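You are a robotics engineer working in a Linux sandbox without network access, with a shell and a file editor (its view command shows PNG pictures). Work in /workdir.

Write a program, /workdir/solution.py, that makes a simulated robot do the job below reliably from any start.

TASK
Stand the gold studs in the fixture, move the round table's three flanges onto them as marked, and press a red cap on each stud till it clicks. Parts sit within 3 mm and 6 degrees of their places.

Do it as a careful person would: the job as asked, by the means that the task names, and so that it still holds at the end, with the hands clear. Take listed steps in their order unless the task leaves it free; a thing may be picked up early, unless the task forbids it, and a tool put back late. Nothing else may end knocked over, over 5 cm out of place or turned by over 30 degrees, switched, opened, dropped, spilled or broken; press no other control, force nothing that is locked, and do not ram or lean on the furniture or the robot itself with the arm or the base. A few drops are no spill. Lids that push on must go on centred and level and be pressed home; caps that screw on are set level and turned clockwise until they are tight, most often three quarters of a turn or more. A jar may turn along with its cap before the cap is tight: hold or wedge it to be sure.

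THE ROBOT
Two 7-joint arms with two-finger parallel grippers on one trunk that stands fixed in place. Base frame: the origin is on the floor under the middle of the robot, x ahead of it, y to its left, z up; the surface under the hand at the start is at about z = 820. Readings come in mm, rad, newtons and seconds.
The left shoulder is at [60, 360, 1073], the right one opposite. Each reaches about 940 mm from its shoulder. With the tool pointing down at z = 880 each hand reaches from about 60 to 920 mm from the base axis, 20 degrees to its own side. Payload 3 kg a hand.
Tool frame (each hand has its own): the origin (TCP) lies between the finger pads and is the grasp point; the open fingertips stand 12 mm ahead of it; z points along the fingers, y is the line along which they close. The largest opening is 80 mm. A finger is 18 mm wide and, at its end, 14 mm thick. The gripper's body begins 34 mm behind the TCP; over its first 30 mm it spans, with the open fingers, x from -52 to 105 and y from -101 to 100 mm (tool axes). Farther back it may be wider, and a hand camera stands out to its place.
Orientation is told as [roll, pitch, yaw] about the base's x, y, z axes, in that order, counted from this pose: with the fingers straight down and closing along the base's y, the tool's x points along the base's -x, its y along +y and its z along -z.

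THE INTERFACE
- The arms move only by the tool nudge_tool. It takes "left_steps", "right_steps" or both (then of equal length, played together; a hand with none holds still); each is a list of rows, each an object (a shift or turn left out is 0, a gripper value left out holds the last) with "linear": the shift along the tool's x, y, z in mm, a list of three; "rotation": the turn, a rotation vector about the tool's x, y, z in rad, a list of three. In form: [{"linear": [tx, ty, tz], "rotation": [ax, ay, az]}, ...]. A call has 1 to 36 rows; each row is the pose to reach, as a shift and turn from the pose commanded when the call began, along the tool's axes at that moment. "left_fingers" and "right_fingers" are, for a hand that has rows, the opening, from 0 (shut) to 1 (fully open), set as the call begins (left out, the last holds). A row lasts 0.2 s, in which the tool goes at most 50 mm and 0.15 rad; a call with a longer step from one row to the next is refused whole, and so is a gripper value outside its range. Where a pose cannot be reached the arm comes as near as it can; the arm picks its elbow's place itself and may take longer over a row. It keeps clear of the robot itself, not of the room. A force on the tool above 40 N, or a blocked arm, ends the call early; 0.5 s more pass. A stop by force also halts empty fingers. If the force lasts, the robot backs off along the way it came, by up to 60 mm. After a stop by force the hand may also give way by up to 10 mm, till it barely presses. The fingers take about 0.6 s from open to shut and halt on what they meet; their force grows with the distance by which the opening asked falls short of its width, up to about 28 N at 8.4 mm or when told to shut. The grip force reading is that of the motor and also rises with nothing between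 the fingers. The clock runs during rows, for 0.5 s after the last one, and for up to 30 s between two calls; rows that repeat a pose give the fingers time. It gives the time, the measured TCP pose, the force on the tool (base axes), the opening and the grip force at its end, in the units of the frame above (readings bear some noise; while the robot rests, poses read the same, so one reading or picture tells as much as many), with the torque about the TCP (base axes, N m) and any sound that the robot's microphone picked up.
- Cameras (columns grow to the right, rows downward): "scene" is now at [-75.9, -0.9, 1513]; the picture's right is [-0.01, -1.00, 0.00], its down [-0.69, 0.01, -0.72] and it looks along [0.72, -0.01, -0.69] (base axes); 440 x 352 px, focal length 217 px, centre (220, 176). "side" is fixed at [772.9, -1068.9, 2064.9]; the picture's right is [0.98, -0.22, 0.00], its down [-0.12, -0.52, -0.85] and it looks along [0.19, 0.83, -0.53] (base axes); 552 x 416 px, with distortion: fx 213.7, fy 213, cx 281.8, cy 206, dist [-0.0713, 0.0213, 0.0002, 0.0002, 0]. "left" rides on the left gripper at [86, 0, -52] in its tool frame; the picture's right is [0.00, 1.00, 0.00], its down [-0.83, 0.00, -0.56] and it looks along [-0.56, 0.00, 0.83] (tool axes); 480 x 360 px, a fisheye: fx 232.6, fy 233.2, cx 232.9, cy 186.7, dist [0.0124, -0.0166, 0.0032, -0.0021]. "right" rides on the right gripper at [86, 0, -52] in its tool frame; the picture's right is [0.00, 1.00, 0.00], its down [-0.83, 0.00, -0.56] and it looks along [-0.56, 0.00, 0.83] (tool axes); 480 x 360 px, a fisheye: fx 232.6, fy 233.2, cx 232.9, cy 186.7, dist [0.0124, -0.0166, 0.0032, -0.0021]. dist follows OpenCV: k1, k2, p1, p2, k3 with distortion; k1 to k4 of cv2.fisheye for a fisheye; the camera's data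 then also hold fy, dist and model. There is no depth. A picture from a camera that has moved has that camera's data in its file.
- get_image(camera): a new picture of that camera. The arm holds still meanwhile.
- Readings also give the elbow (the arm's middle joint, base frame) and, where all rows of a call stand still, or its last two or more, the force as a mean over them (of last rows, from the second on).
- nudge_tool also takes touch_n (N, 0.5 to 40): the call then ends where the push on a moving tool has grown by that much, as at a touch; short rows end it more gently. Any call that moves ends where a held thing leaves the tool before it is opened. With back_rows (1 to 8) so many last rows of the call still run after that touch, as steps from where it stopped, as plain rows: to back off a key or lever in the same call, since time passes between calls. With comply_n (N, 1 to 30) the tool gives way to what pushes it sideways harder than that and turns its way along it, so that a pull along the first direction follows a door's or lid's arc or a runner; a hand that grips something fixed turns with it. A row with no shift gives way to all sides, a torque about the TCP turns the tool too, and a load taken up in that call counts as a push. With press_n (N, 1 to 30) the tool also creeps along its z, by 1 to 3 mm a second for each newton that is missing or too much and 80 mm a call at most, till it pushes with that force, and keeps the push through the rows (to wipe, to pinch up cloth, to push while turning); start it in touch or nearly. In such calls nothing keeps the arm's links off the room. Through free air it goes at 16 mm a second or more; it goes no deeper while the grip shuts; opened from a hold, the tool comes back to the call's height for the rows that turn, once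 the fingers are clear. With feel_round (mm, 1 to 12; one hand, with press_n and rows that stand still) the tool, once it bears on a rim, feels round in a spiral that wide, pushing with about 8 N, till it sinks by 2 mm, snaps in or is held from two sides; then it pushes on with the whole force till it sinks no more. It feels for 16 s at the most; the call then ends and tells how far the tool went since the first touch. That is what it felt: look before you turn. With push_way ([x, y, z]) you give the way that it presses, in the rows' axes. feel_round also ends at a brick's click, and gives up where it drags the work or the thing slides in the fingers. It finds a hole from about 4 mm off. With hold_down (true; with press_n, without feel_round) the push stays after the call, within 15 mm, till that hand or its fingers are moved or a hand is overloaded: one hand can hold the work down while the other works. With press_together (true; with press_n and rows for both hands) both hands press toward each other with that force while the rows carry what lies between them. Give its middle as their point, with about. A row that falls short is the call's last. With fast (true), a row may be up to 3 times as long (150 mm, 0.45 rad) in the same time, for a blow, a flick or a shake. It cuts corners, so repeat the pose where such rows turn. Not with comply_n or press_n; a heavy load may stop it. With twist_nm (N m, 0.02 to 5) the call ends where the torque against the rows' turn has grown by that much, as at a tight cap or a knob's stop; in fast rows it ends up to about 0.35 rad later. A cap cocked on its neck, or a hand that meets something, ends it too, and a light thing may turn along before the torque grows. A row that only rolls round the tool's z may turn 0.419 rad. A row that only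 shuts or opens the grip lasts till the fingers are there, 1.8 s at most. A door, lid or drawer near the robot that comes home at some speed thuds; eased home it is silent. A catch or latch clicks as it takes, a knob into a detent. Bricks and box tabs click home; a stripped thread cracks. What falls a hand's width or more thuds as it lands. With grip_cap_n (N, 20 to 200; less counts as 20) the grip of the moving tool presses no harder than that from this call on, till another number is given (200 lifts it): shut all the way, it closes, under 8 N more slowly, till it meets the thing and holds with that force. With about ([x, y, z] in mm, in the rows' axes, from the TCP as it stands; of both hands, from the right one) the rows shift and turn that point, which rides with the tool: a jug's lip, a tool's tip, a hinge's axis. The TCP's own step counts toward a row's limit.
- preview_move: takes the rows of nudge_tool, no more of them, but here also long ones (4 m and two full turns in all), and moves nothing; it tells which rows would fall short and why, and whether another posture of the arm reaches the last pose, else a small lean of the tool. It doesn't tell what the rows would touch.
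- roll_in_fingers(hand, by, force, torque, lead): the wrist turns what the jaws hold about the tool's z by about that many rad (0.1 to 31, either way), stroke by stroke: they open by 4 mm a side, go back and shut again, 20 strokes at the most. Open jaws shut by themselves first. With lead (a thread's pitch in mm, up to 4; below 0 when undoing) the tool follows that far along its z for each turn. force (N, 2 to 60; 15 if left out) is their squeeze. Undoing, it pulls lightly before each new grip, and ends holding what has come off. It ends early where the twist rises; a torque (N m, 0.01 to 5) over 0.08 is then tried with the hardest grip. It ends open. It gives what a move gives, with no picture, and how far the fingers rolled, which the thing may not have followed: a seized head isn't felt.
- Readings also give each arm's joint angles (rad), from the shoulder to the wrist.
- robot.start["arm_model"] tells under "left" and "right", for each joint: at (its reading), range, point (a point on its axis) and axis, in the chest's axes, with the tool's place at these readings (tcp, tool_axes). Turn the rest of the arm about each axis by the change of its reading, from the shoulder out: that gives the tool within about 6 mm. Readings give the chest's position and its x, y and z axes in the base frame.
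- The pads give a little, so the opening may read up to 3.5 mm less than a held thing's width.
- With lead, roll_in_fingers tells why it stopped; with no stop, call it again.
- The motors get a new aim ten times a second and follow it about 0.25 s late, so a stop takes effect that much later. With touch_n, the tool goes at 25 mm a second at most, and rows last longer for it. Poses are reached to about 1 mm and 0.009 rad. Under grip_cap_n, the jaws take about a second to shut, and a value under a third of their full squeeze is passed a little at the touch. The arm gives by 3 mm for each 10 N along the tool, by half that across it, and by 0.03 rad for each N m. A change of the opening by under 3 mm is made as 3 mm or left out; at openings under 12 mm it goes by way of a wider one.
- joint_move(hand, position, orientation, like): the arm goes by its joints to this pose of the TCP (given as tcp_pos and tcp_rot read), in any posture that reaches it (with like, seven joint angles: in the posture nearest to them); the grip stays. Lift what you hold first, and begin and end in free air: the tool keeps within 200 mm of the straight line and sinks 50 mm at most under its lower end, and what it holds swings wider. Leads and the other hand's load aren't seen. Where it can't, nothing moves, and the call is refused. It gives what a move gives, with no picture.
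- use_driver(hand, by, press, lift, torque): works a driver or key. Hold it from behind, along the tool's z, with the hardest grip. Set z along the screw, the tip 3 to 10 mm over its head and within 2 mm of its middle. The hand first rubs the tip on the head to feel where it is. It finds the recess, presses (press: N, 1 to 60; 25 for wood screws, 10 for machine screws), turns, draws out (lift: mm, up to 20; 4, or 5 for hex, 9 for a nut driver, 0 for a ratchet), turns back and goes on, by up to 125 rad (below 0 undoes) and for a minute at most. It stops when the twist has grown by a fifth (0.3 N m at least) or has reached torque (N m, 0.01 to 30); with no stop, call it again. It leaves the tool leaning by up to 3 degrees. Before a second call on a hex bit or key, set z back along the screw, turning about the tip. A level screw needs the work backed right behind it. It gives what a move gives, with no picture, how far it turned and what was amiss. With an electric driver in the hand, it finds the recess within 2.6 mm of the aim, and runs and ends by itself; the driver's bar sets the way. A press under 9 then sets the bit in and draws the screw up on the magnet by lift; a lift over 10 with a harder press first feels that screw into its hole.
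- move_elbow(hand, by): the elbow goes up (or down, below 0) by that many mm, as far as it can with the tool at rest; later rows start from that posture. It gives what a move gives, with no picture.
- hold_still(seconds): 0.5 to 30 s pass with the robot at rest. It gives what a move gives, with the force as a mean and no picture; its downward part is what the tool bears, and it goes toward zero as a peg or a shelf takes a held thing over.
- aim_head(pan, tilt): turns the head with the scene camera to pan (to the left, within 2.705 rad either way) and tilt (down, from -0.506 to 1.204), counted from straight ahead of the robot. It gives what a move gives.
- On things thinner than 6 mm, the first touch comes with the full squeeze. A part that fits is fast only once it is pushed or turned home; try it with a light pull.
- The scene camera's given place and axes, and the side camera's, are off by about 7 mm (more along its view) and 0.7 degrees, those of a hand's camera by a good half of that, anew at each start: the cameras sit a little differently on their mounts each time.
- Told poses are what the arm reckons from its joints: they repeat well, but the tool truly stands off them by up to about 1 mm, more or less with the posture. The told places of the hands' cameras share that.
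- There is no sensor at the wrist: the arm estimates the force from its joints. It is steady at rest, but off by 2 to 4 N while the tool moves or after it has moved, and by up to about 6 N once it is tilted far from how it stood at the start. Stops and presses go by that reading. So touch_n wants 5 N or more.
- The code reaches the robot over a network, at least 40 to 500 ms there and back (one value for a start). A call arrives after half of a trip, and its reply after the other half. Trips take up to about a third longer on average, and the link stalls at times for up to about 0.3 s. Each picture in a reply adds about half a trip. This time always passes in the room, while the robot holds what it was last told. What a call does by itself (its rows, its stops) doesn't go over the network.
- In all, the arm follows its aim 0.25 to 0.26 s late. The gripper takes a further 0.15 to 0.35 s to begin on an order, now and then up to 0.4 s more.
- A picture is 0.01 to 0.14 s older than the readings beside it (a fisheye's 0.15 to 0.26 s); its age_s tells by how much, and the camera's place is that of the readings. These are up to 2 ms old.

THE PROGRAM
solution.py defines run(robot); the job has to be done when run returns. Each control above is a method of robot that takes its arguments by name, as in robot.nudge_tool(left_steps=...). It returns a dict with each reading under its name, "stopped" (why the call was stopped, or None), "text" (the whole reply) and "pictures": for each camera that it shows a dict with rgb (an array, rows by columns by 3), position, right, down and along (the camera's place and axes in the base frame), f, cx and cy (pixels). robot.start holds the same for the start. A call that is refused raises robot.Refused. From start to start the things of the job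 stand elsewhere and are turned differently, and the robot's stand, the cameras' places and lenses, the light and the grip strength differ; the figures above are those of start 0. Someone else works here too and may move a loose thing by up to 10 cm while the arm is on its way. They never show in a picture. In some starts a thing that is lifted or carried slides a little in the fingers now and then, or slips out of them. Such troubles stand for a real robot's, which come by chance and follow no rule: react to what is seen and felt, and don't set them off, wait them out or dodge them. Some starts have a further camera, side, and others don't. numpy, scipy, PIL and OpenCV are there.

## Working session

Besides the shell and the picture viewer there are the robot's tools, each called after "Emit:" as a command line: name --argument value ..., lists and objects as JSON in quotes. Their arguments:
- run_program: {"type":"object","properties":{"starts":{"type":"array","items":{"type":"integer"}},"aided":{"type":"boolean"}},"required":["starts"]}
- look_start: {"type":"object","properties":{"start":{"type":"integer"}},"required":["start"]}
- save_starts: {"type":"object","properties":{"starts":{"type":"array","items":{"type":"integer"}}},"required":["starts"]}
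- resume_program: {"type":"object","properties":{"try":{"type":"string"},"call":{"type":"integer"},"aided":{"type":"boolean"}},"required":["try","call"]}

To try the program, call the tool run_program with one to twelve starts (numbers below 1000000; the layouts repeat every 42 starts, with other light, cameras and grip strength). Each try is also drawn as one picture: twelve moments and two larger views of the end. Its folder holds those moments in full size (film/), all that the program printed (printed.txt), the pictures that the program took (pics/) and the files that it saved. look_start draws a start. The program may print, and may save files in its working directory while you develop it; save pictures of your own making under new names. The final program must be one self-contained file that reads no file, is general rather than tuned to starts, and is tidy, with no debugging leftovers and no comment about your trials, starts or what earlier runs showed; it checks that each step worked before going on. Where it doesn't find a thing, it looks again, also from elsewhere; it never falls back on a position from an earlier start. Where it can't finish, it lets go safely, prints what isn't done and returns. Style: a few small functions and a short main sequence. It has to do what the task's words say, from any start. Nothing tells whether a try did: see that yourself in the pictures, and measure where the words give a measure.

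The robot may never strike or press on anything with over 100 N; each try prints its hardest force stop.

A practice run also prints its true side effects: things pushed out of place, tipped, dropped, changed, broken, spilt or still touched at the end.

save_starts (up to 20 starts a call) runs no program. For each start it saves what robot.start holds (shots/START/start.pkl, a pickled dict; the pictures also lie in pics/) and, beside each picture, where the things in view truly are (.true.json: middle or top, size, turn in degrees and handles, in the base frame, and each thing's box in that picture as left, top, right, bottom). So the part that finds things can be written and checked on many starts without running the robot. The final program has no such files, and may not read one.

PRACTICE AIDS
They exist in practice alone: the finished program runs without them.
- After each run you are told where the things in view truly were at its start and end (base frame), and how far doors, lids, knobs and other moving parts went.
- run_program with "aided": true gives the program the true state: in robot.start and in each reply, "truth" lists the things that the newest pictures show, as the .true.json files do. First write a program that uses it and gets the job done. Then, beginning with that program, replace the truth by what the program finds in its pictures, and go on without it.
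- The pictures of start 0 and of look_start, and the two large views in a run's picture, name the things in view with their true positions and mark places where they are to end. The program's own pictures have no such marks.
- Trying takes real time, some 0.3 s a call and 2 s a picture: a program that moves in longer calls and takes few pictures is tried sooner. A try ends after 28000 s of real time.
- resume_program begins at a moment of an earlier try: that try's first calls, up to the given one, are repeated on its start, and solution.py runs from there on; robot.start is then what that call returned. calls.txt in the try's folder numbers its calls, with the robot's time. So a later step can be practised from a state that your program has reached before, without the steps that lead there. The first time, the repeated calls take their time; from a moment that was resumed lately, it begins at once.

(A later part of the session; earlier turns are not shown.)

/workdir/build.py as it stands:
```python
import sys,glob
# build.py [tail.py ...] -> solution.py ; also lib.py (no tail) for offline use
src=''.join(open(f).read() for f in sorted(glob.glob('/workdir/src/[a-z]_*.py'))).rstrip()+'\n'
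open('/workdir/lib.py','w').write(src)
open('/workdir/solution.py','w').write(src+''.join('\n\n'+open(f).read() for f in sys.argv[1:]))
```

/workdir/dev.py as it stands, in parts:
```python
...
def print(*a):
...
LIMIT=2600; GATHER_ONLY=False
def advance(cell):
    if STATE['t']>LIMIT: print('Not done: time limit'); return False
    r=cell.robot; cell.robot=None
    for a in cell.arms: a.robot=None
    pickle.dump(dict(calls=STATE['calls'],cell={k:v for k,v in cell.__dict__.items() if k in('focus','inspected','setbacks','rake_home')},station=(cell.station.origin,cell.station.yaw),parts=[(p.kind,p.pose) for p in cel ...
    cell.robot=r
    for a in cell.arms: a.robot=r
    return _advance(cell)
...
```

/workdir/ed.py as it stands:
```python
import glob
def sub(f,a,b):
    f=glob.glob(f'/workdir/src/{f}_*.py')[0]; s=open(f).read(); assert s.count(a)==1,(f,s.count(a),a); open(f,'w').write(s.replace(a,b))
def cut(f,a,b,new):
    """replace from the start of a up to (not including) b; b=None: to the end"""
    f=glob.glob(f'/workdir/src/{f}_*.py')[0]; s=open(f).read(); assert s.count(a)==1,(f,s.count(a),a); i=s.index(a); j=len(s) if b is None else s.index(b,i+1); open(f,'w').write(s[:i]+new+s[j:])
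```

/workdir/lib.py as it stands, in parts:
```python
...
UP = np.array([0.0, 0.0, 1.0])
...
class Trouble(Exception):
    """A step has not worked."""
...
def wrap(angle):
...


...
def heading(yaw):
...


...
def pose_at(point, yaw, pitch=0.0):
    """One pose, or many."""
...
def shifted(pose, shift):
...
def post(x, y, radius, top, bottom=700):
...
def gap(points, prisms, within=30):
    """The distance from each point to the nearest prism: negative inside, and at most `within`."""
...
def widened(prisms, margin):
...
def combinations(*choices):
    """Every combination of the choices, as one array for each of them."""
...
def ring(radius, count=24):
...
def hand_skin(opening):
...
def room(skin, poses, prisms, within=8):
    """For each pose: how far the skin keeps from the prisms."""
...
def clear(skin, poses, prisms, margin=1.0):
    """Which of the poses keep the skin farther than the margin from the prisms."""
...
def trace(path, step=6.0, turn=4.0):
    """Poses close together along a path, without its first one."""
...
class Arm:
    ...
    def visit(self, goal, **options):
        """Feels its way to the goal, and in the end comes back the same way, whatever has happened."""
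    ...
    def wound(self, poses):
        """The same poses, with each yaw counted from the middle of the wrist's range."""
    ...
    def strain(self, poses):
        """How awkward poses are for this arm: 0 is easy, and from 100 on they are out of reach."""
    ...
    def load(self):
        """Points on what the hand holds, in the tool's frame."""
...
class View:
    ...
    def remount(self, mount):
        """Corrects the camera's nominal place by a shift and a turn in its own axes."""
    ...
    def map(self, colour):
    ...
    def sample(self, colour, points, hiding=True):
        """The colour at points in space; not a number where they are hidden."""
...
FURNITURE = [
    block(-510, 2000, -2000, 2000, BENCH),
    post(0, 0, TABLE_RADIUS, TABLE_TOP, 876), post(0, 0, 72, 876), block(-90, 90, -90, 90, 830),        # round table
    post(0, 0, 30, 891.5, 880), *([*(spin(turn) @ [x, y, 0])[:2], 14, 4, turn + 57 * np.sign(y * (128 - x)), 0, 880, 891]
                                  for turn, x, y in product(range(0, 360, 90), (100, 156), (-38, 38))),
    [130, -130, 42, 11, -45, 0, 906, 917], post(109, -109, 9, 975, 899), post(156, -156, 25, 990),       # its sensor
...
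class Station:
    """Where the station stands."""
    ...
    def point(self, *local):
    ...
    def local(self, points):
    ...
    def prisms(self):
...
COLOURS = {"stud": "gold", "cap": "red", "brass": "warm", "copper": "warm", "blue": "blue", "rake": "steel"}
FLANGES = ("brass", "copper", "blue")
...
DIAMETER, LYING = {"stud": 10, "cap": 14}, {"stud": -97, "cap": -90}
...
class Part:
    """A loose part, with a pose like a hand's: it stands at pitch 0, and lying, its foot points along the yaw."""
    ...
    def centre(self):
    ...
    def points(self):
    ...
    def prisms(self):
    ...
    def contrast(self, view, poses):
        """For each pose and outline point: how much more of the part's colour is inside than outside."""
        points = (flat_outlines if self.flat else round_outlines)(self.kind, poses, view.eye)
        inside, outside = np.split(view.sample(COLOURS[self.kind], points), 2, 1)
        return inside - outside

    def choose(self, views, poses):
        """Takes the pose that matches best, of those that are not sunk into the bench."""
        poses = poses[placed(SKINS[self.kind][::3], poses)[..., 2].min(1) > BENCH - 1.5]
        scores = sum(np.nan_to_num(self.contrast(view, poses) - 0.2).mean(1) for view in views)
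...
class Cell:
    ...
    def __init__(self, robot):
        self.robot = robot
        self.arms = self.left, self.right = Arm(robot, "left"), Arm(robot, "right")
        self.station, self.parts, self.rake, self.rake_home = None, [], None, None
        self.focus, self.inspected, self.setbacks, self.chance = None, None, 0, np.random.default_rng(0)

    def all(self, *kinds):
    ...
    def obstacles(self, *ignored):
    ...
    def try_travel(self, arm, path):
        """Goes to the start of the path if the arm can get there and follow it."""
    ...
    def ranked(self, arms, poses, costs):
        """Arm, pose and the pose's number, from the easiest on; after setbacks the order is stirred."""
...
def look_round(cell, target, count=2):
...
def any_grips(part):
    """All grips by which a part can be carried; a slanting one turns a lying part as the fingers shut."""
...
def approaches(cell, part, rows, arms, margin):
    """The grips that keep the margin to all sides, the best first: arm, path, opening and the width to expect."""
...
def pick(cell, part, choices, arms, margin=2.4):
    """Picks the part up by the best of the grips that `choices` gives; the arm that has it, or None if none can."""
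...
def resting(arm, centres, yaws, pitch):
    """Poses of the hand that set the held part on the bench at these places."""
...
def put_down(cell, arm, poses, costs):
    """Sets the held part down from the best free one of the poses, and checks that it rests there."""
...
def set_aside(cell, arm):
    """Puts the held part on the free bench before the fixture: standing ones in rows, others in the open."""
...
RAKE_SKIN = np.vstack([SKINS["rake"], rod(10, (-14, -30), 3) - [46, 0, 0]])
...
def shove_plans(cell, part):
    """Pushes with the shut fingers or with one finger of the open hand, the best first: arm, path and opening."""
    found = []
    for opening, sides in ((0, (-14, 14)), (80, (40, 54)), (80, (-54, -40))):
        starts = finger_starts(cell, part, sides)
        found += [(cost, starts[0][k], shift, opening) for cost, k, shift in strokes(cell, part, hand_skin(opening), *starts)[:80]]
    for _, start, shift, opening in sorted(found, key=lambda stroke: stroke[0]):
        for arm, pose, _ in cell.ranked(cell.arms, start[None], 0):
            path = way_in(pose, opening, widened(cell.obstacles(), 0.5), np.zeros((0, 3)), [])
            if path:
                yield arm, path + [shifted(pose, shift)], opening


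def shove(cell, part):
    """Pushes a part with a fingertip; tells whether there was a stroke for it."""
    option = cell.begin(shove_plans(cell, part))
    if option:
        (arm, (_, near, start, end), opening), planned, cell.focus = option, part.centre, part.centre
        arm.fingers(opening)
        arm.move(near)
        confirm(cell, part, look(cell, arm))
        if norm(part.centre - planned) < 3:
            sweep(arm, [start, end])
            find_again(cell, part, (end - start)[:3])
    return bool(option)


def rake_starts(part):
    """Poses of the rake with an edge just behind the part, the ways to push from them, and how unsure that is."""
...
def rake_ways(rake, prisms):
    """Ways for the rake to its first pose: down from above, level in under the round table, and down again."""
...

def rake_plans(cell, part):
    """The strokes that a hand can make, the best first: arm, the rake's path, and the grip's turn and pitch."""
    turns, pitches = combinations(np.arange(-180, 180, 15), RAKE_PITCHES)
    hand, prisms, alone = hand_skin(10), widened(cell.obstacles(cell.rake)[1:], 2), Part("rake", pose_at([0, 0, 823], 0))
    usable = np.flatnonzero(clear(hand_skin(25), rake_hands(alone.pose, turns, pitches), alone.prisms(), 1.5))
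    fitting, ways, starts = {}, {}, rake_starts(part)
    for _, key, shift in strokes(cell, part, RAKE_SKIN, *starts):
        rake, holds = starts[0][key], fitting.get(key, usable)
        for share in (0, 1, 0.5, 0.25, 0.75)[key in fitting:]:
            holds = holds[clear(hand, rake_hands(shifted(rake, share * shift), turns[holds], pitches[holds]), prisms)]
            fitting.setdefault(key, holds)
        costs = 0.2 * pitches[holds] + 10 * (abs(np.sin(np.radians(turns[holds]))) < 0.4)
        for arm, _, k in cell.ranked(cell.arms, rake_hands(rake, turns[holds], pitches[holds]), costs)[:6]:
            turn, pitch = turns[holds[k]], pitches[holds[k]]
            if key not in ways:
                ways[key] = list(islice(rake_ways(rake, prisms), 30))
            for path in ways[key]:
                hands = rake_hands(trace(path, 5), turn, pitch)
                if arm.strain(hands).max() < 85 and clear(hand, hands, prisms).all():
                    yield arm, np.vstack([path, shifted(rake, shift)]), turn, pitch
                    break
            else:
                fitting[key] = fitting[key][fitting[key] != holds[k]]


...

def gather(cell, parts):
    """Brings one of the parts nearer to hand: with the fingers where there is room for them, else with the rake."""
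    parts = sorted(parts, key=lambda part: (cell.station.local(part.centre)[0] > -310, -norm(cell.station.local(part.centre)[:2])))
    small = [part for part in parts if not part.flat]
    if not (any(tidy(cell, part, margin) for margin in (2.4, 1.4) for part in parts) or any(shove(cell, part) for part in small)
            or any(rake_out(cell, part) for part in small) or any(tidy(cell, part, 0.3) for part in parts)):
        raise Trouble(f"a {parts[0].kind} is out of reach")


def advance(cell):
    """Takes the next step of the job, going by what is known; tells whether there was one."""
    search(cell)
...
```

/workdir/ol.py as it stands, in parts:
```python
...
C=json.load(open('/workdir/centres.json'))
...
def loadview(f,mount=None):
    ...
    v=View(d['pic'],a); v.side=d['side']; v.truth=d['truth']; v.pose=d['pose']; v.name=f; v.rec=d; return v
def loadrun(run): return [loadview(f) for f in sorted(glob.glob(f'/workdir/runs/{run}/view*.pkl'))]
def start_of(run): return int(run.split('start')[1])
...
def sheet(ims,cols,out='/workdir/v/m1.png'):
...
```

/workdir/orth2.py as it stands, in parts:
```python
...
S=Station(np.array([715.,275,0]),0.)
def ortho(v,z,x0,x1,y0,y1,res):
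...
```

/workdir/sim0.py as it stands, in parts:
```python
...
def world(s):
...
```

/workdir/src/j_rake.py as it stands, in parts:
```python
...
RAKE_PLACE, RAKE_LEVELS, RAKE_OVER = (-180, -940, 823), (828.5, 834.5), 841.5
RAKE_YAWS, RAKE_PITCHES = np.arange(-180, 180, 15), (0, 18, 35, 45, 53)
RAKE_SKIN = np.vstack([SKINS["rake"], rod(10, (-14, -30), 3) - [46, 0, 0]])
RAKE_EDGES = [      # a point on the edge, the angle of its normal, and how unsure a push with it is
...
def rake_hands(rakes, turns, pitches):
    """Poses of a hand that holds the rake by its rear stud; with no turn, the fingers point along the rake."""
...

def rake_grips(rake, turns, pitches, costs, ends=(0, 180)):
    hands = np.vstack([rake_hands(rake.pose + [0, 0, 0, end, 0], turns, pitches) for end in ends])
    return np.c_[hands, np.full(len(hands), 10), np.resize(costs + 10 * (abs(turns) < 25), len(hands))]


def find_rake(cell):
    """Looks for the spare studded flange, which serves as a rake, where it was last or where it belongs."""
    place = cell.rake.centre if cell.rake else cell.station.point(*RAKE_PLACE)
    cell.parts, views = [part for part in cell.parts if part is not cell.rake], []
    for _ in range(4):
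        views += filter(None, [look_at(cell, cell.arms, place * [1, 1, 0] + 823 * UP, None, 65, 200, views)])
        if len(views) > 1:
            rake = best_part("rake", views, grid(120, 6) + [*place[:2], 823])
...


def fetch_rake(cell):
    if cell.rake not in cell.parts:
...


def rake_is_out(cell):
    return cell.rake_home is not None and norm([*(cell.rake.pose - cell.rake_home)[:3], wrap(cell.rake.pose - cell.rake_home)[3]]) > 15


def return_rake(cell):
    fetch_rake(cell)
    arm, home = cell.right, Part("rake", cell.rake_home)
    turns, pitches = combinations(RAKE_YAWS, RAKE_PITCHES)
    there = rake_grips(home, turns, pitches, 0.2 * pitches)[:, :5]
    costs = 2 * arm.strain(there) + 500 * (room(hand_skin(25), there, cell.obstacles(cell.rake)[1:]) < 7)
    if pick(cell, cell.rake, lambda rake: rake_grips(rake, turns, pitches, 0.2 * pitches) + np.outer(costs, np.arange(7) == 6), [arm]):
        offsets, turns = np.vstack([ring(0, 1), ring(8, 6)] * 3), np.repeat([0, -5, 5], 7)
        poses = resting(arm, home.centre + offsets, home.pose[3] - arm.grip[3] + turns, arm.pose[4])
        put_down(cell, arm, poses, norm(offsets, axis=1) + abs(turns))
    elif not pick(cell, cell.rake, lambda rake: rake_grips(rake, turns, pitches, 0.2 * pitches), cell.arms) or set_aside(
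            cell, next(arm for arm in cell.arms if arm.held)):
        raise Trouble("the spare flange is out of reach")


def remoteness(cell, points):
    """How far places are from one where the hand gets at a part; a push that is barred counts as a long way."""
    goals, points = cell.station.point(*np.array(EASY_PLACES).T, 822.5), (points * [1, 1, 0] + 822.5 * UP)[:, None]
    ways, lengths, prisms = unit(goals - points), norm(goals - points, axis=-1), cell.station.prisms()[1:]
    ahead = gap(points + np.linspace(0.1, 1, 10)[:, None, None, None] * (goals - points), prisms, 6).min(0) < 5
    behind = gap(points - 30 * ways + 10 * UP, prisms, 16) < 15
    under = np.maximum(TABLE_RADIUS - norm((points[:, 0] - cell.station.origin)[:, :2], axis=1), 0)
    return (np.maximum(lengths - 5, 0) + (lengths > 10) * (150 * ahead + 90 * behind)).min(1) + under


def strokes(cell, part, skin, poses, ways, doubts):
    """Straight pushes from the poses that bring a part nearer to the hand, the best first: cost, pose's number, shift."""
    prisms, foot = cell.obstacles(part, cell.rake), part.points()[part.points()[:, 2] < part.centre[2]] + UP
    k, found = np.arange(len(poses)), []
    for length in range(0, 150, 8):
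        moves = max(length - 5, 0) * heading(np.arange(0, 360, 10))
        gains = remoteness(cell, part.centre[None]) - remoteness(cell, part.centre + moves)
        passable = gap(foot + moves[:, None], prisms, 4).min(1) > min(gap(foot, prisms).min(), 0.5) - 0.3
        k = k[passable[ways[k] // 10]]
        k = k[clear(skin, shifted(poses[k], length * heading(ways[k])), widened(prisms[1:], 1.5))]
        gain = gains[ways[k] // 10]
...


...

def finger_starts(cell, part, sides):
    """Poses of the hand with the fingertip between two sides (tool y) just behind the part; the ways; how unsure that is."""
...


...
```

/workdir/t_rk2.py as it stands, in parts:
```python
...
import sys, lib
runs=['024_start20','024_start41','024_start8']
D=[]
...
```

View /workdir/v/m1.png

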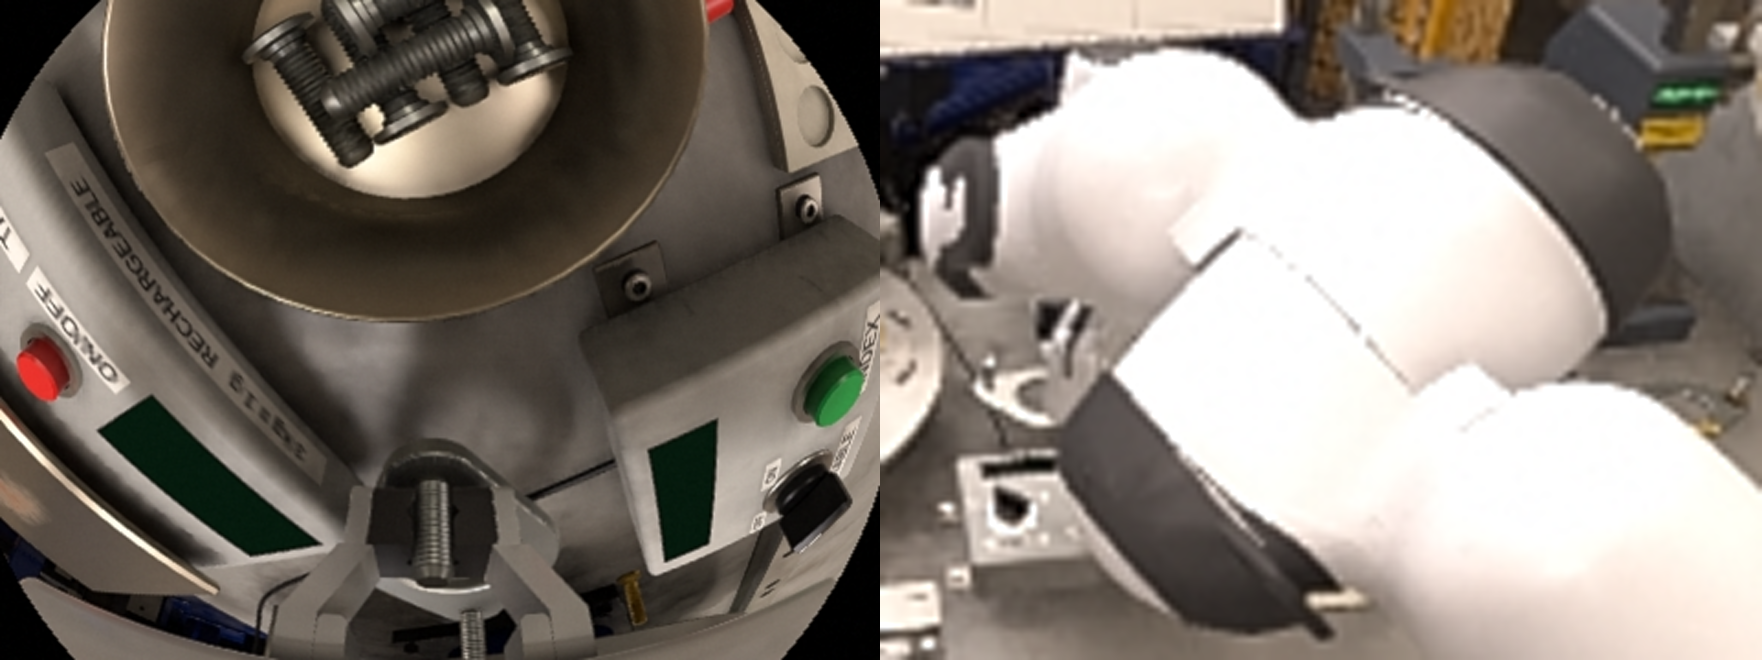

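```bash
cd /workdir && cat t_grasp.py sim0.py
```

```text
from sim0 import *
import sys
def graspable(c,p,m): return next(approaches(c,p,any_grips(p),c.arms,m),None)
def name(c,p): return '%s%s(%d,%d)'%(p.kind,'L'*int(p.lying),*c.station.local(p.centre)[:2])
for s in [int(a) for a in sys.argv[1].split(',')] if ',' in sys.argv[1] else range(int(sys.argv[1]),42,2):
    c=world(s); t=time.time(); out=[]; c.rake=Part('rake',pose_at([0,0,823],0)); n=0
    for p in c.all('stud','cap'):
        x,y,_=c.station.local(p.centre)
        if y<-460 or x<-240: c.parts.remove(p)
    while c.all('stud','cap') and n<9:
        left=sorted(c.all('stud','cap'),key=lambda p:-norm(c.station.local(p.centre)[:2])); done=False
        for m in (2.4,1.4,'shove','rake',0.3):
            for p in left:
                if m=='shove':
                    t1=time.time(); o=next(shove_plans(c,p),None)
                    if o:
                        d=(o[1][-1]-o[1][-2])[:3]; a=name(c,p); p.pose=shifted(p.pose,d-4*unit(d)); n+=1
                        out.append('S %s->%s p%d o%d %.0fs'%(a,name(c,p)[-11:],o[1][-1][4],o[2],time.time()-t1)); done=True; break
                elif m=='rake':
                    t1=time.time(); o=next(rake_plans(c,p),None)
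                    if o:
                        d=o[1][-1,:3]-o[1][-2,:3]; a=name(c,p); p.pose=shifted(p.pose,d-5*unit(d)); n+=1
                        out.append('R %s->%s p%d %.0fs'%(a,name(c,p)[-11:],o[3],time.time()-t1)); done=True; break
                elif norm(c.station.local(p.centre)[:2])>170 and graspable(c,p,m):
                    c.parts.remove(p); done=True
                    if m<2: out.append('m%.1f %s'%(m,name(c,p)))
            if done: break
        if not done: break
    print(s,'%.0fs'%(time.time()-t),' ; '.join(out),'| LEFT' if c.all('stud','cap') else '',*[name(c,p) for p in c.all('stud','cap')],flush=True)
# offline world from truth
from ol import *
class FakeRobot:
    start={**{s+'_tcp_pos':np.array([400,480*g,1080.]) for s,g in(('left',1),('right',-1))},**{s+'_tcp_rot':[0,0,0] for s in('left','right')},**{s+'_grip_width':80 for s in('left','right')}}
def world(s):
    c=Cell(FakeRobot()); c.station=Station(np.array([*C[str(s)],0.]),0.)
    for t in ALL[str(s)]:
        k=KIND[t['name']]; ce=np.array(t['centre'],float)
        if k in FLANGES: pose=pose_at(ce,t['yaw'])
        elif t['tilt']<45: pose=pose_at(ce+[0,0,.5*(ce[2]==838)],0)
        elif k=='cap': pose=pose_at(ce,t['yaw']-90,-t['tilt'])
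        else: pose=pose_at(ce,t['yaw']+90,-97)
        c.parts.append(Part(k,pose))
    return c
```

```bash
cd /workdir && cp -r src /tmp/src_bak_ctx6 && python - <<'EOF'
from ed import *
sub('d','''    post(0, 0, 30, 891.5, 880), *(''','''    *(post(x, y, 6.5, 839) for x, y in product((-78, 78), repeat=2)),
    post(0, 0, 30, 891.5, 880), *(''')
sub('e','''        inside, outside = np.split(view.sample(COLOURS[self.kind], points), 2, 1)
        return inside - outside
''','''        inside, outside = np.split(view.sample(COLOURS[self.kind], points), 2, 1)
        if self.kind == "rake":     # steel has little colour, so a step in brightness counts too
            within, without = np.split(view.sample("light", points), 2, 1)
            inside = inside + np.minimum(3 * abs(within - without) / (within + without + 0.1), 0.5)
        return inside - outside
''')
sub('f','''        self.station, self.parts, self.rake, self.rake_home = None, [], None, None
''','''        self.station, self.parts, self.rake, self.rake_home, self.pushes = None, [], None, None, []
''')
cut('j','def rake_grips(','def find_rake(','''def rake_grips(rake, turns, pitches, costs=0):
    """Grips on either stud of the rake."""
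    hands = np.vstack([rake_hands(rake.pose + [0, 0, 0, end, 0], turns, pitches) for end in (0, 180)])
    return np.c_[hands, np.full(len(hands), 10), np.resize(costs + 0.2 * pitches + 10 * (abs(turns) < 25), len(hands))]


''')
cut('j','def fetch_rake(','def remoteness(','''def rake_is_out(cell):
    if cell.rake_home is None:
        return False
    change = cell.rake.pose - cell.rake_home
    return norm(change[:3]) > 15 or abs(wrap(change[3])) > 15


def move_rake(cell, arms):
    """Carries the rake to the free bench, where both hands can take it in any way."""
    arm = pick(cell, cell.rake, lambda rake: rake_grips(rake, *RAKE_HOLDS), arms)
    if not arm:
        raise Trouble("the spare flange is out of reach")
    set_aside(cell, arm)


def fetch_rake(cell):
    if cell.rake not in cell.parts:
        find_rake(cell)
    if cell.rake_home is None:
        cell.rake_home = cell.rake.pose.copy()
    if not rake_is_out(cell):
        move_rake(cell, [cell.right])


def return_rake(cell):
    """Puts the rake back as it was found, by a grip that also suits that place."""
    if cell.rake not in cell.parts:
        return find_rake(cell)
    arm, home = cell.right, Part("rake", cell.rake_home)
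    hands = rake_grips(home, *RAKE_HOLDS)[:, :5]
    costs = 2 * arm.strain(hands) + 500 * (room(hand_skin(25), hands, cell.obstacles(cell.rake)[1:]) < 7)
    if not pick(cell, cell.rake, lambda rake: rake_grips(rake, *RAKE_HOLDS) + np.outer(costs, np.arange(7) == 6), [arm]):
        return move_rake(cell, cell.arms)
    offsets, turns = np.vstack([ring(0, 1), ring(8, 6)] * 3), np.repeat([0, -5, 5], 7)
    poses = resting(arm, home.centre + offsets, home.pose[3] - arm.grip[3] + turns, arm.pose[4])
    put_down(cell, arm, poses, norm(offsets, axis=1) + abs(turns))


''')
sub('j','''RAKE_YAWS, RAKE_PITCHES = np.arange(-180, 180, 15), (0, 18, 35, 45, 53)
''','''RAKE_HOLDS = combinations(np.arange(-180, 180, 15), (0, 18, 35, 45, 53))      # the hand's turn and pitch
''')
cut('j','def strokes(','def finger_starts(','''def strokes(cell, part, skin, prisms, poses, ways, doubts):
    """Straight pushes from the poses that bring a part nearer to the hand, the best first: cost, pose's number, shift.

    Pushes like those that were made before cost more."""
    doubts = doubts + sum(30 * (norm(poses[:, :3] - pose[:3], axis=1) + abs(wrap(poses[:, 3] - pose[3])) < 25) for pose in cell.pushes)
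    foot, k, found = part.points()[part.points()[:, 2] < part.centre[2]] + UP, np.arange(len(poses)), []
    fixed = cell.station.prisms()
    for length in range(0, 150, 8):
        moves = max(length - 5, 0) * heading(np.arange(0, 360, 10))
        gains = remoteness(cell, part.centre[None]) - remoteness(cell, part.centre + moves)
        passable = gap(foot + moves[:, None], fixed, 4).min(1) > min(gap(foot, fixed).min(), 0.5) - 0.3
        k = k[passable[ways[k] // 10]]
        k = k[clear(np.vstack([skin]), shifted(poses[k], length * heading(ways[k])), prisms)]
        gain = gains[ways[k] // 10]
        found.append(np.c_[doubts[k] * (0.5 + length / 60) + 0.15 * length - gain, k, length * heading(ways[k])][gain > 8])
    found = np.vstack(found)
    return [(cost, int(k), np.array(shift)) for cost, k, *shift in found[np.argsort(found[:, 0])]]


def sweep(arm, poses):
    """Feels its way from pose to pose as far as it gets, and comes back the same way."""
    with ExitStack() as way_back:
        any(way_back.enter_context(arm.visit(pose, step=5, force=9)) for pose in poses)


def find_again(cell, part, start, end):
    """Looks for a part after a push from start to end."""
    cell.parts.remove(part)
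    cell.pushes.append(start)
    cell.focus = part.centre + (end - start)[:3]
    look_round(cell, cell.focus)


''')
EOF
grep -n "passable" src/j_rake.py
```

```text
100:        passable = gap(foot + moves[:, None], fixed, 4).min(1) > min(gap(foot, fixed).min(), 0.5) - 0.3
101:        k = k[passable[ways[k] // 10]]
```

```bash
cd /workdir && python - <<'EOF'
from ed import *
cut('j','def strokes(','def sweep(','''def barriers(cell, margin, *ignored):
    """What a pushing tool has to avoid: the furniture, by the margin, and the loose parts."""
    prisms = cell.obstacles(cell.rake, *ignored)
    return np.vstack([widened(prisms[1:len(FURNITURE)], margin), widened(prisms[len(FURNITURE):], 1.5)])


def strokes(cell, part, skin, starts, margin, ignored=()):
    """Straight pushes that bring a part nearer to the hand, the best first: cost, number of the start, and shift.

    Pushes like those that were made before cost more."""
    (poses, ways, doubts), prisms = starts, barriers(cell, margin, part, *ignored)
    doubts = doubts + sum(30 * (norm(poses[:, :3] - pose[:3], axis=1) + abs(wrap(poses[:, 3] - pose[3])) < 25) for pose in cell.pushes)
    foot, others = part.points()[part.points()[:, 2] < part.centre[2]] + UP, cell.obstacles(part, cell.rake, *ignored)
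    k, found = np.arange(len(poses)), []
    for length in range(0, 150, 8):
        moves = max(length - 5, 0) * heading(np.arange(0, 360, 10))
        gains = remoteness(cell, part.centre[None]) - remoteness(cell, part.centre + moves)
        passable = gap(foot + moves[:, None], others, 4).min(1) > min(gap(foot, others).min(), 0.5) - 0.3
        k = k[passable[ways[k] // 10]]
        k = k[clear(skin, shifted(poses[k], length * heading(ways[k])), prisms)]
        gain = gains[ways[k] // 10]
        found.append(np.c_[doubts[k] * (0.5 + length / 60) + 0.15 * length - gain, k, length * heading(ways[k])][gain > 8])
    found = np.vstack(found)
    return [(cost, int(k), np.array(shift)) for cost, k, *shift in found[np.argsort(found[:, 0])]]


''')
sub('j','strokes(cell, part, hand_skin(opening), *starts)[:80]]','strokes(cell, part, hand_skin(opening), starts, 1.5)[:80]]')
sub('j','''            find_again(cell, part, (end - start)[:3])''','''            find_again(cell, part, start, end)''')
cut('j','def rake_plans(',None,'''def rake_plans(cell, part, margin, ignored):
    """The strokes that a hand can make, the best first: arm, the rake's path, and the grip's turn and pitch."""
    (turns, pitches), hand, alone = RAKE_HOLDS, hand_skin(10), Part("rake", pose_at([0, 0, 823], 0))
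    usable = np.flatnonzero(clear(hand_skin(25), rake_hands(alone.pose, turns, pitches), alone.prisms(), 1.5))
    fitting, ways, starts, prisms = {}, {}, rake_starts(part), barriers(cell, 2)
    for _, key, shift in strokes(cell, part, RAKE_SKIN, starts, margin, ignored):
        rake, holds = starts[0][key], fitting.get(key, usable)
        for share in (0, 1, 0.5, 0.25, 0.75)[key in fitting:]:
            holds = holds[clear(hand, rake_hands(shifted(rake, share * shift), turns[holds], pitches[holds]), prisms)]
            fitting.setdefault(key, holds)
        costs = 0.2 * pitches[holds] + 10 * (abs(np.sin(np.radians(turns[holds]))) < 0.4)
        for arm, _, k in cell.ranked(cell.arms, rake_hands(rake, turns[holds], pitches[holds]), costs)[:6]:
            turn, pitch = turns[holds[k]], pitches[holds[k]]
            if key not in ways:
                ways[key] = list(islice(rake_ways(rake, barriers(cell, margin)), 30))
            for path in ways[key]:
                hands = rake_hands(trace(path, 5), turn, pitch)
                if arm.strain(hands).max() < 85 and clear(hand, hands, prisms).all():
                    yield arm, np.vstack([path, shifted(rake, shift)]), turn, pitch
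                    break
            else:
                fitting[key] = fitting[key][fitting[key] != holds[k]]


def rake_out(cell, part, margin, ignored=()):
    """Draws a part some way out from under the round table; tells whether there was a stroke for it."""
    for arm, path, turn, pitch in islice(rake_plans(cell, part, margin, ignored), 12):
        fetch_rake(cell)
        hands = rake_hands(path, turn, pitch)
        hands[:, 3] = arm.wound(hands[-2])[3]
        if pick(cell, cell.rake, lambda rake: rake_grips(rake, np.array([turn]), pitch), [arm]):
            if cell.try_travel(arm, hands):
                sweep(arm, hands[1:])
            set_aside(cell, arm)
            find_again(cell, part, *path[-2:])
            return True
    return False
''')
cut('k','def gather(','def advance(','''def gather(cell, parts):
    """Brings one of the parts nearer to hand in the surest way there is: with the fingers, else with the rake."""
    parts = sorted(parts, key=lambda part: (cell.station.local(part.centre)[0] > -310, -norm(cell.station.local(part.centre)[:2])))
    small = [part for part in parts if not part.flat]
    ways = [(tidy, parts, 2.4), (tidy, parts, 1.4), (shove, small), (rake_out, small, 5), (rake_out, small, 2),
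            (tidy, parts, 0.3), (rake_out, small, 2, small)]
    if not any(way(cell, part, *options) for way, some, *options in ways for part in some):
        raise Trouble(f"a {parts[0].kind} is out of reach")


''')
s=open('t_grasp.py').read()
s=s.replace("for m in (2.4,1.4,'shove','rake',0.3):","for m in (2.4,1.4,'shove','rake5','rake2',0.3,'rake2i'):")
s=s.replace("elif m=='rake':","elif str(m)[:4]=='rake':").replace("rake_plans(c,p)","rake_plans(c,p,int(m[4]),left if m[-1]=='i' else ())").replace("'R %s->%s p%d %.0fs'%(a,","'R%s %s->%s p%d %.0fs'%(m[4:],a,")
open('t_grasp.py','w').write(s)
EOF
python build.py dev.py; (timeout 570 python t_grasp.py 0 > /tmp/g0.txt 2>&1 &) ; timeout 570 python t_grasp.py 1 > /tmp/g1.txt 2>&1; cat /tmp/g0.txt /tmp/g1.txt | sort -n | cut -c1-420
```

```text
0 5s m1.4 capL(-89,-185) ; S capL(-212,-168)->(-192,-168) p0 o80 2s ; S capL(-192,-168)->(-173,-161) p35 o80 2s 
1 2s  
2 8s S capL(-83,-229)->L(-78,-217) p16 o80 2s ; S capL(-78,-217)->L(-66,-202) p16 o80 2s ; R5 stud(-146,-46)->ud(-179,12) p18 2s 
3 8s R5 capL(-160,-50)->L(-190,-32) p18 1s ; R5 stud(-102,-90)->d(-87,-171) p35 1s 
4 11s S capL(-95,-276)->L(-95,-296) p0 o80 2s ; R5 stud(-144,-24)->ud(-169,20) p18 4s ; R5 stud(-169,20)->tud(-186,0) p35 2s 
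5 1s  
6 20s R5 capL(-123,-92)->(-130,-134) p35 1s ; R2 capL(-130,-134)->(-141,-132) p18 10s 
7 6s R5 stud(-95,-99)->d(-72,-161) p0 1s ; R5 stud(-72,-161)->d(-59,-176) p18 1s 
8 3s R5 stud(-101,-93)->d(-86,-174) p35 1s 
9 6s R5 stud(-157,-9)->ud(-182,35) p35 2s 
10 6s S studL(-187,-157)->(-174,-141) p35 o80 1s ; R5 capL(-84,-179)->L(-80,-189) p35 1s ; m1.4 capL(-80,-189) 
11 3s  
12 14s S capL(-90,-254)->L(-90,-322) p0 o80 2s ; R5 capL(-138,-106)->(-142,-132) p35 1s ; R5 stud(-97,-141)->d(-79,-171) p0 1s ; R5 capL(-169,18)->pL(-190,56) p35 1s 
13 0s  
14 11s S studL(-88,-266)->L(-75,-299) p0 o80 2s ; R5 stud(-125,-74)->(-135,-132) p35 1s | LEFT capL(-163,-176)
15 9s R5 stud(-91,-148)->d(-77,-171) p18 1s ; R5 stud(-77,-171)->d(-75,-182) p35 1s 
16 22s R5 capL(-93,-223)->L(-93,-172) p18 1s ; R5 capL(-93,-172)->L(-87,-181) p0 1s ; R5 capL(-87,-181)->L(-72,-193) p35 1s ; S capL(-72,-193)->L(-60,-193) p16 o80 1s ; S capL(-60,-193)->L(-49,-197) p16 o80 1s ; R5 stud(-129,-77)->(-129,-136) p35 1s | LEFT capL(-49,-197)
17 13s R5 studL(-94,-215)->L(-87,-180) p0 1s ; m0.3 studL(-87,-180) ; R5 capL(-117,-142)->L(-79,-187) p18 3s ; m1.4 capL(-79,-187) 
18 6s S studL(-93,-212)->L(-93,-184) p16 o80 1s ; R5 stud(-138,-87)->(-145,-129) p45 1s 
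19 17s R5 capL(-129,-134)->L(-85,-185) p18 5s ; R5 capL(-85,-185)->L(-76,-190) p35 1s ; S capL(-76,-190)->L(-57,-197) p16 o80 1s ; R5 stud(-108,-69)->(-108,-152) p35 1s 
20 3s R5 capL(-133,-119)->(-139,-136) p35 1s 
21 23s R5 stud(-132,-82)->d(-141,-65) p18 2s ; R5 stud(-141,-65)->d(-153,-32) p18 11s ; R5 stud(-153,-32)->d(-174,-15) p18 1s ; R5 stud(-124,-32)->(-124,-139) p53 2s 
22 3s S capL(-92,-248)->L(-92,-324) p0 o80 2s 
23 6s R5 stud(-160,-35)->tud(-185,9) p18 3s 
24 11s S studL(-93,-217)->L(-93,-189) p16 o80 1s ; R5 studL(-93,-189)->L(-91,-178) p0 1s ; R5 studL(-91,-178)->L(-85,-187) p18 1s ; m1.4 studL(-85,-187) ; R5 stud(-133,-68)->(-143,-126) p35 1s 
25 7s R5 studL(-100,-215)->(-100,-172) p0 1s ; R5 studL(-100,-172)->L(-73,-194) p18 1s ; m1.4 studL(-73,-194) 
26 20s R5 capL(-150,-66)->(-160,-124) p35 1s ; R2 capL(-131,-139)->(-147,-129) p18 2s 
27 8s S capL(-91,-274)->L(-83,-317) p0 o80 2s ; R5 stud(-147,-59)->(-158,-124) p35 3s 
28 3s  
29 2s  
30 9s R5 stud(-115,-113)->d(-73,-184) p35 1s ; R5 stud(-110,-56)->(-124,-137) p53 1s 
31 23s m1.4 studL(-165,-324) ; S capL(-85,-198)->L(-85,-186) p16 o0 1s ; R5 capL(-150,-114)->(-159,-130) p35 1s ; R5 stud(-105,-122)->d(-79,-166) p35 1s ; R5 stud(-79,-166)->d(-72,-174) p35 1s ; m0.3 capL(-85,-186) ; m0.3 stud(-72,-174) 
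33 3s m1.4 capL(-94,-279) ; m1.4 capL(-180,-156) 
35 6s R5 capL(-118,-114)->(-127,-139) p45 1s ; R5 capL(-127,-139)->(-137,-135) p18 1s 
37 3s m1.4 studL(-79,-274) 
39 1s  
41 10s R5 capL(-145,-98)->(-156,-130) p45 1s ; R5 stud(-89,-107)->(-115,-102) p35 3s ; R5 stud(-115,-102)->(-115,-145) p35 1s 
```

```bash
cd /workdir && sleep 45; tail -5 /tmp/g0.txt | cut -c1-500; cat > t_map2.py <<'EOF'
# graspability map for lying parts in the strip / triangle
from sim0 import *
import sys
kind=sys.argv[1]; xs=range(*map(int,sys.argv[2].split(','))); ys=range(*map(int,sys.argv[3].split(',')))
c=world(int(sys.argv[4]) if len(sys.argv)>4 else 16); c.parts=c.all(*FLANGES)
print('     ',*['%6d'%x for x in xs])
for y in ys:
    row=[]
    for x in xs:
        s=''
        for yaw in range(0,180,30):
            p=Part(kind,pose_at(c.station.point(x,y,827.2),yaw,LYING[kind]))
            if gap(p.points(),c.station.prisms()[1:]).min()<0: s+='#'; continue
            c.parts.append(p); r='.'
            for m,ch in ((2.4,'O'),(1.4,'o'),(0.3,'-')):
                if next(approaches(c,p,any_grips(p),c.arms,m),None): r=ch; break
            c.parts.remove(p); s+=r
        row.append(s)
    print('%5d'%y,*row,flush=True)
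EOF
(timeout 500 python t_map2.py cap -90,-9,20 -185,-250,-15 > /tmp/m0.txt &); timeout 500 python t_map2.py cap -195,-130,15 -115,-180,-15 14; sleep 5; cat /tmp/m0.txt
```

```text
30 9s R5 stud(-115,-113)->d(-73,-184) p35 1s ; R5 stud(-110,-56)->(-124,-137) p53 1s 
32 3s  
34 1s  
36 4s m1.4 studL(-89,-267) ; R5 capL(-140,-52)->(-153,-125) p35 1s 
38 5s S capL(-88,-212)->L(-88,-184) p16 o0 1s ; S capL(-88,-184)->L(-86,-180) p16 o80 1s ; m1.4 capL(-86,-180) ; R5 stud(-121,-89)->(-121,-148) p35 1s 
        -195   -180   -165   -150   -135
 -115 ##OO## OOOOOO OOOOOO .-.... ......
 -130 ##OO## OOOOOO OOOOOO OOOOOO ......
 -145 ##..## OOOOOO OOOOOO OOOOOO -oo---
 -160 #.#### -oO--- -oO--- --o-#- --###-
 -175 ###### ..#.#. ..#.#. ###.## ######
         -90    -70    -50    -30    -10
 -185 ------ ..-... ...... ...... ......
 -200 ...... --O--- ...... ...... ......
```

```bash
cd /workdir && cat /tmp/m0.txt; tail -2 /tmp/g0.txt | cut -c1-600; pgrep -af "t_grasp|t_map2"; cat orth2.py | head -30; python t_pt.py 024_start8 90,-220,830 120
```

```text
         -90    -70    -50    -30    -10
 -185 ------ ..-... ...... ...... ......
 -200 ...... --O--- ...... ...... ......
 -215 ...... ..-... ...... ...... ......
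 -230 ###### ###### ###### ###### ######
 -245 ###### ###### ###### ###### ######
36 4s m1.4 studL(-89,-267) ; R5 capL(-140,-52)->(-153,-125) p35 1s 
38 5s S capL(-88,-212)->L(-88,-184) p16 o0 1s ; S capL(-88,-184)->L(-86,-180) p16 o80 1s ; m1.4 capL(-86,-180) ; R5 stud(-121,-89)->(-121,-148) p35 1s 
5793 timeout 570 python t_grasp.py 0
from ol import *
S=Station(np.array([715.,275,0]),0.)
def ortho(v,z,x0,x1,y0,y1,res):
    X,Y=np.meshgrid(np.arange(x1,x0,-res),np.arange(y1,y0,-res),indexing='ij')
    px=v.project(S.point(X,Y,z+0*X)).astype(np.float32)
    im=cv2.remap(np.ascontiguousarray(v.rgb[...,::-1]),px,None,cv2.INTER_CUBIC)
    for x in range(int(np.ceil(x0/50))*50,x1,50):
        cv2.line(im,(0,int((x1-x)/res)),(12,int((x1-x)/res)),(0,255,0)); cv2.putText(im,str(x),(14,int((x1-x)/res)+4),0,.4,(0,255,0))
        for y in range(int(np.ceil(y0/50))*50,y1,50): cv2.circle(im,(int((y1-y)/res),int((x1-x)/res)),1,(0,255,0),-1)
    for y in range(int(np.ceil(y0/50))*50,y1,50): cv2.putText(im,str(y),(int((y1-y)/res)-10,12),0,.4,(0,255,0))
    return im
if __name__=='__main__':
    ims=[ortho(loadview(f'runs/023_start32/view{n:03d}.pkl'),890,-200,200,-260,200,.8) for n in (3,4,5,455,461,464)]
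    sheet(ims,3)Traceback (most recent call last):
  File "/workdir/t_pt.py", line 17, in <module>
    sheet(ims,4)
    ~~~~~^^^^^^^
  File "/workdir/ol.py", line 21, in sheet
    h=max(i.shape[0] for i in ims);w=max(i.shape[1] for i in ims)
ValueError: max() iterable argument is empty
```

View /workdir/v/m1.png

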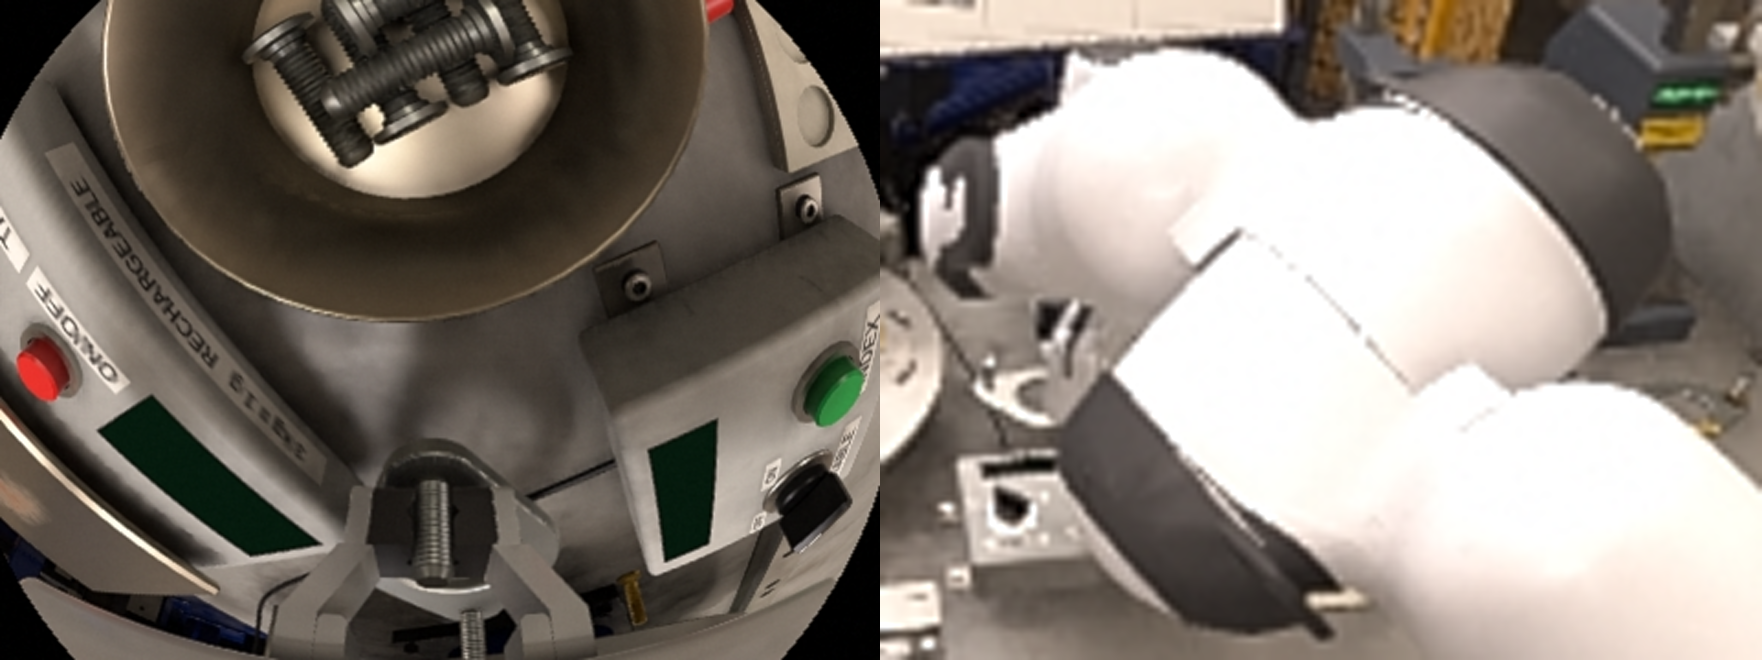

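```bash
cd /workdir && cat > t_x.py <<'EOF'
from ol import *
import orth2
ims=[]
for run,ns in (('024_start8',(40,51)),('024_start41',(11,12)),('024_start20',(11,4))):
    cx=np.array(C[str(start_of(run)%42)]); orth2.S=Station(np.r_[cx[:2],0],0)
    for n in ns:
        v=loadview(f'runs/{run}/view{n:03d}.pkl')
        if n<16:
            for f in sorted(glob.glob(f'runs/{run}/view*.pkl'))[17:]:
                d=pickle.load(open(f,'rb'))
                if d['side']==v.side: v.remount(d['mount']); break
        im=orth2.ortho(v,820,-100,220,-360,-100,.6); cv2.putText(im,str(orth2.S.local(v.eye).astype(int)),(60,520),0,.6,(0,255,255)); ims.append(im)
sheet(ims,3)
EOF
python t_x.py
```

```text
(no output)
```

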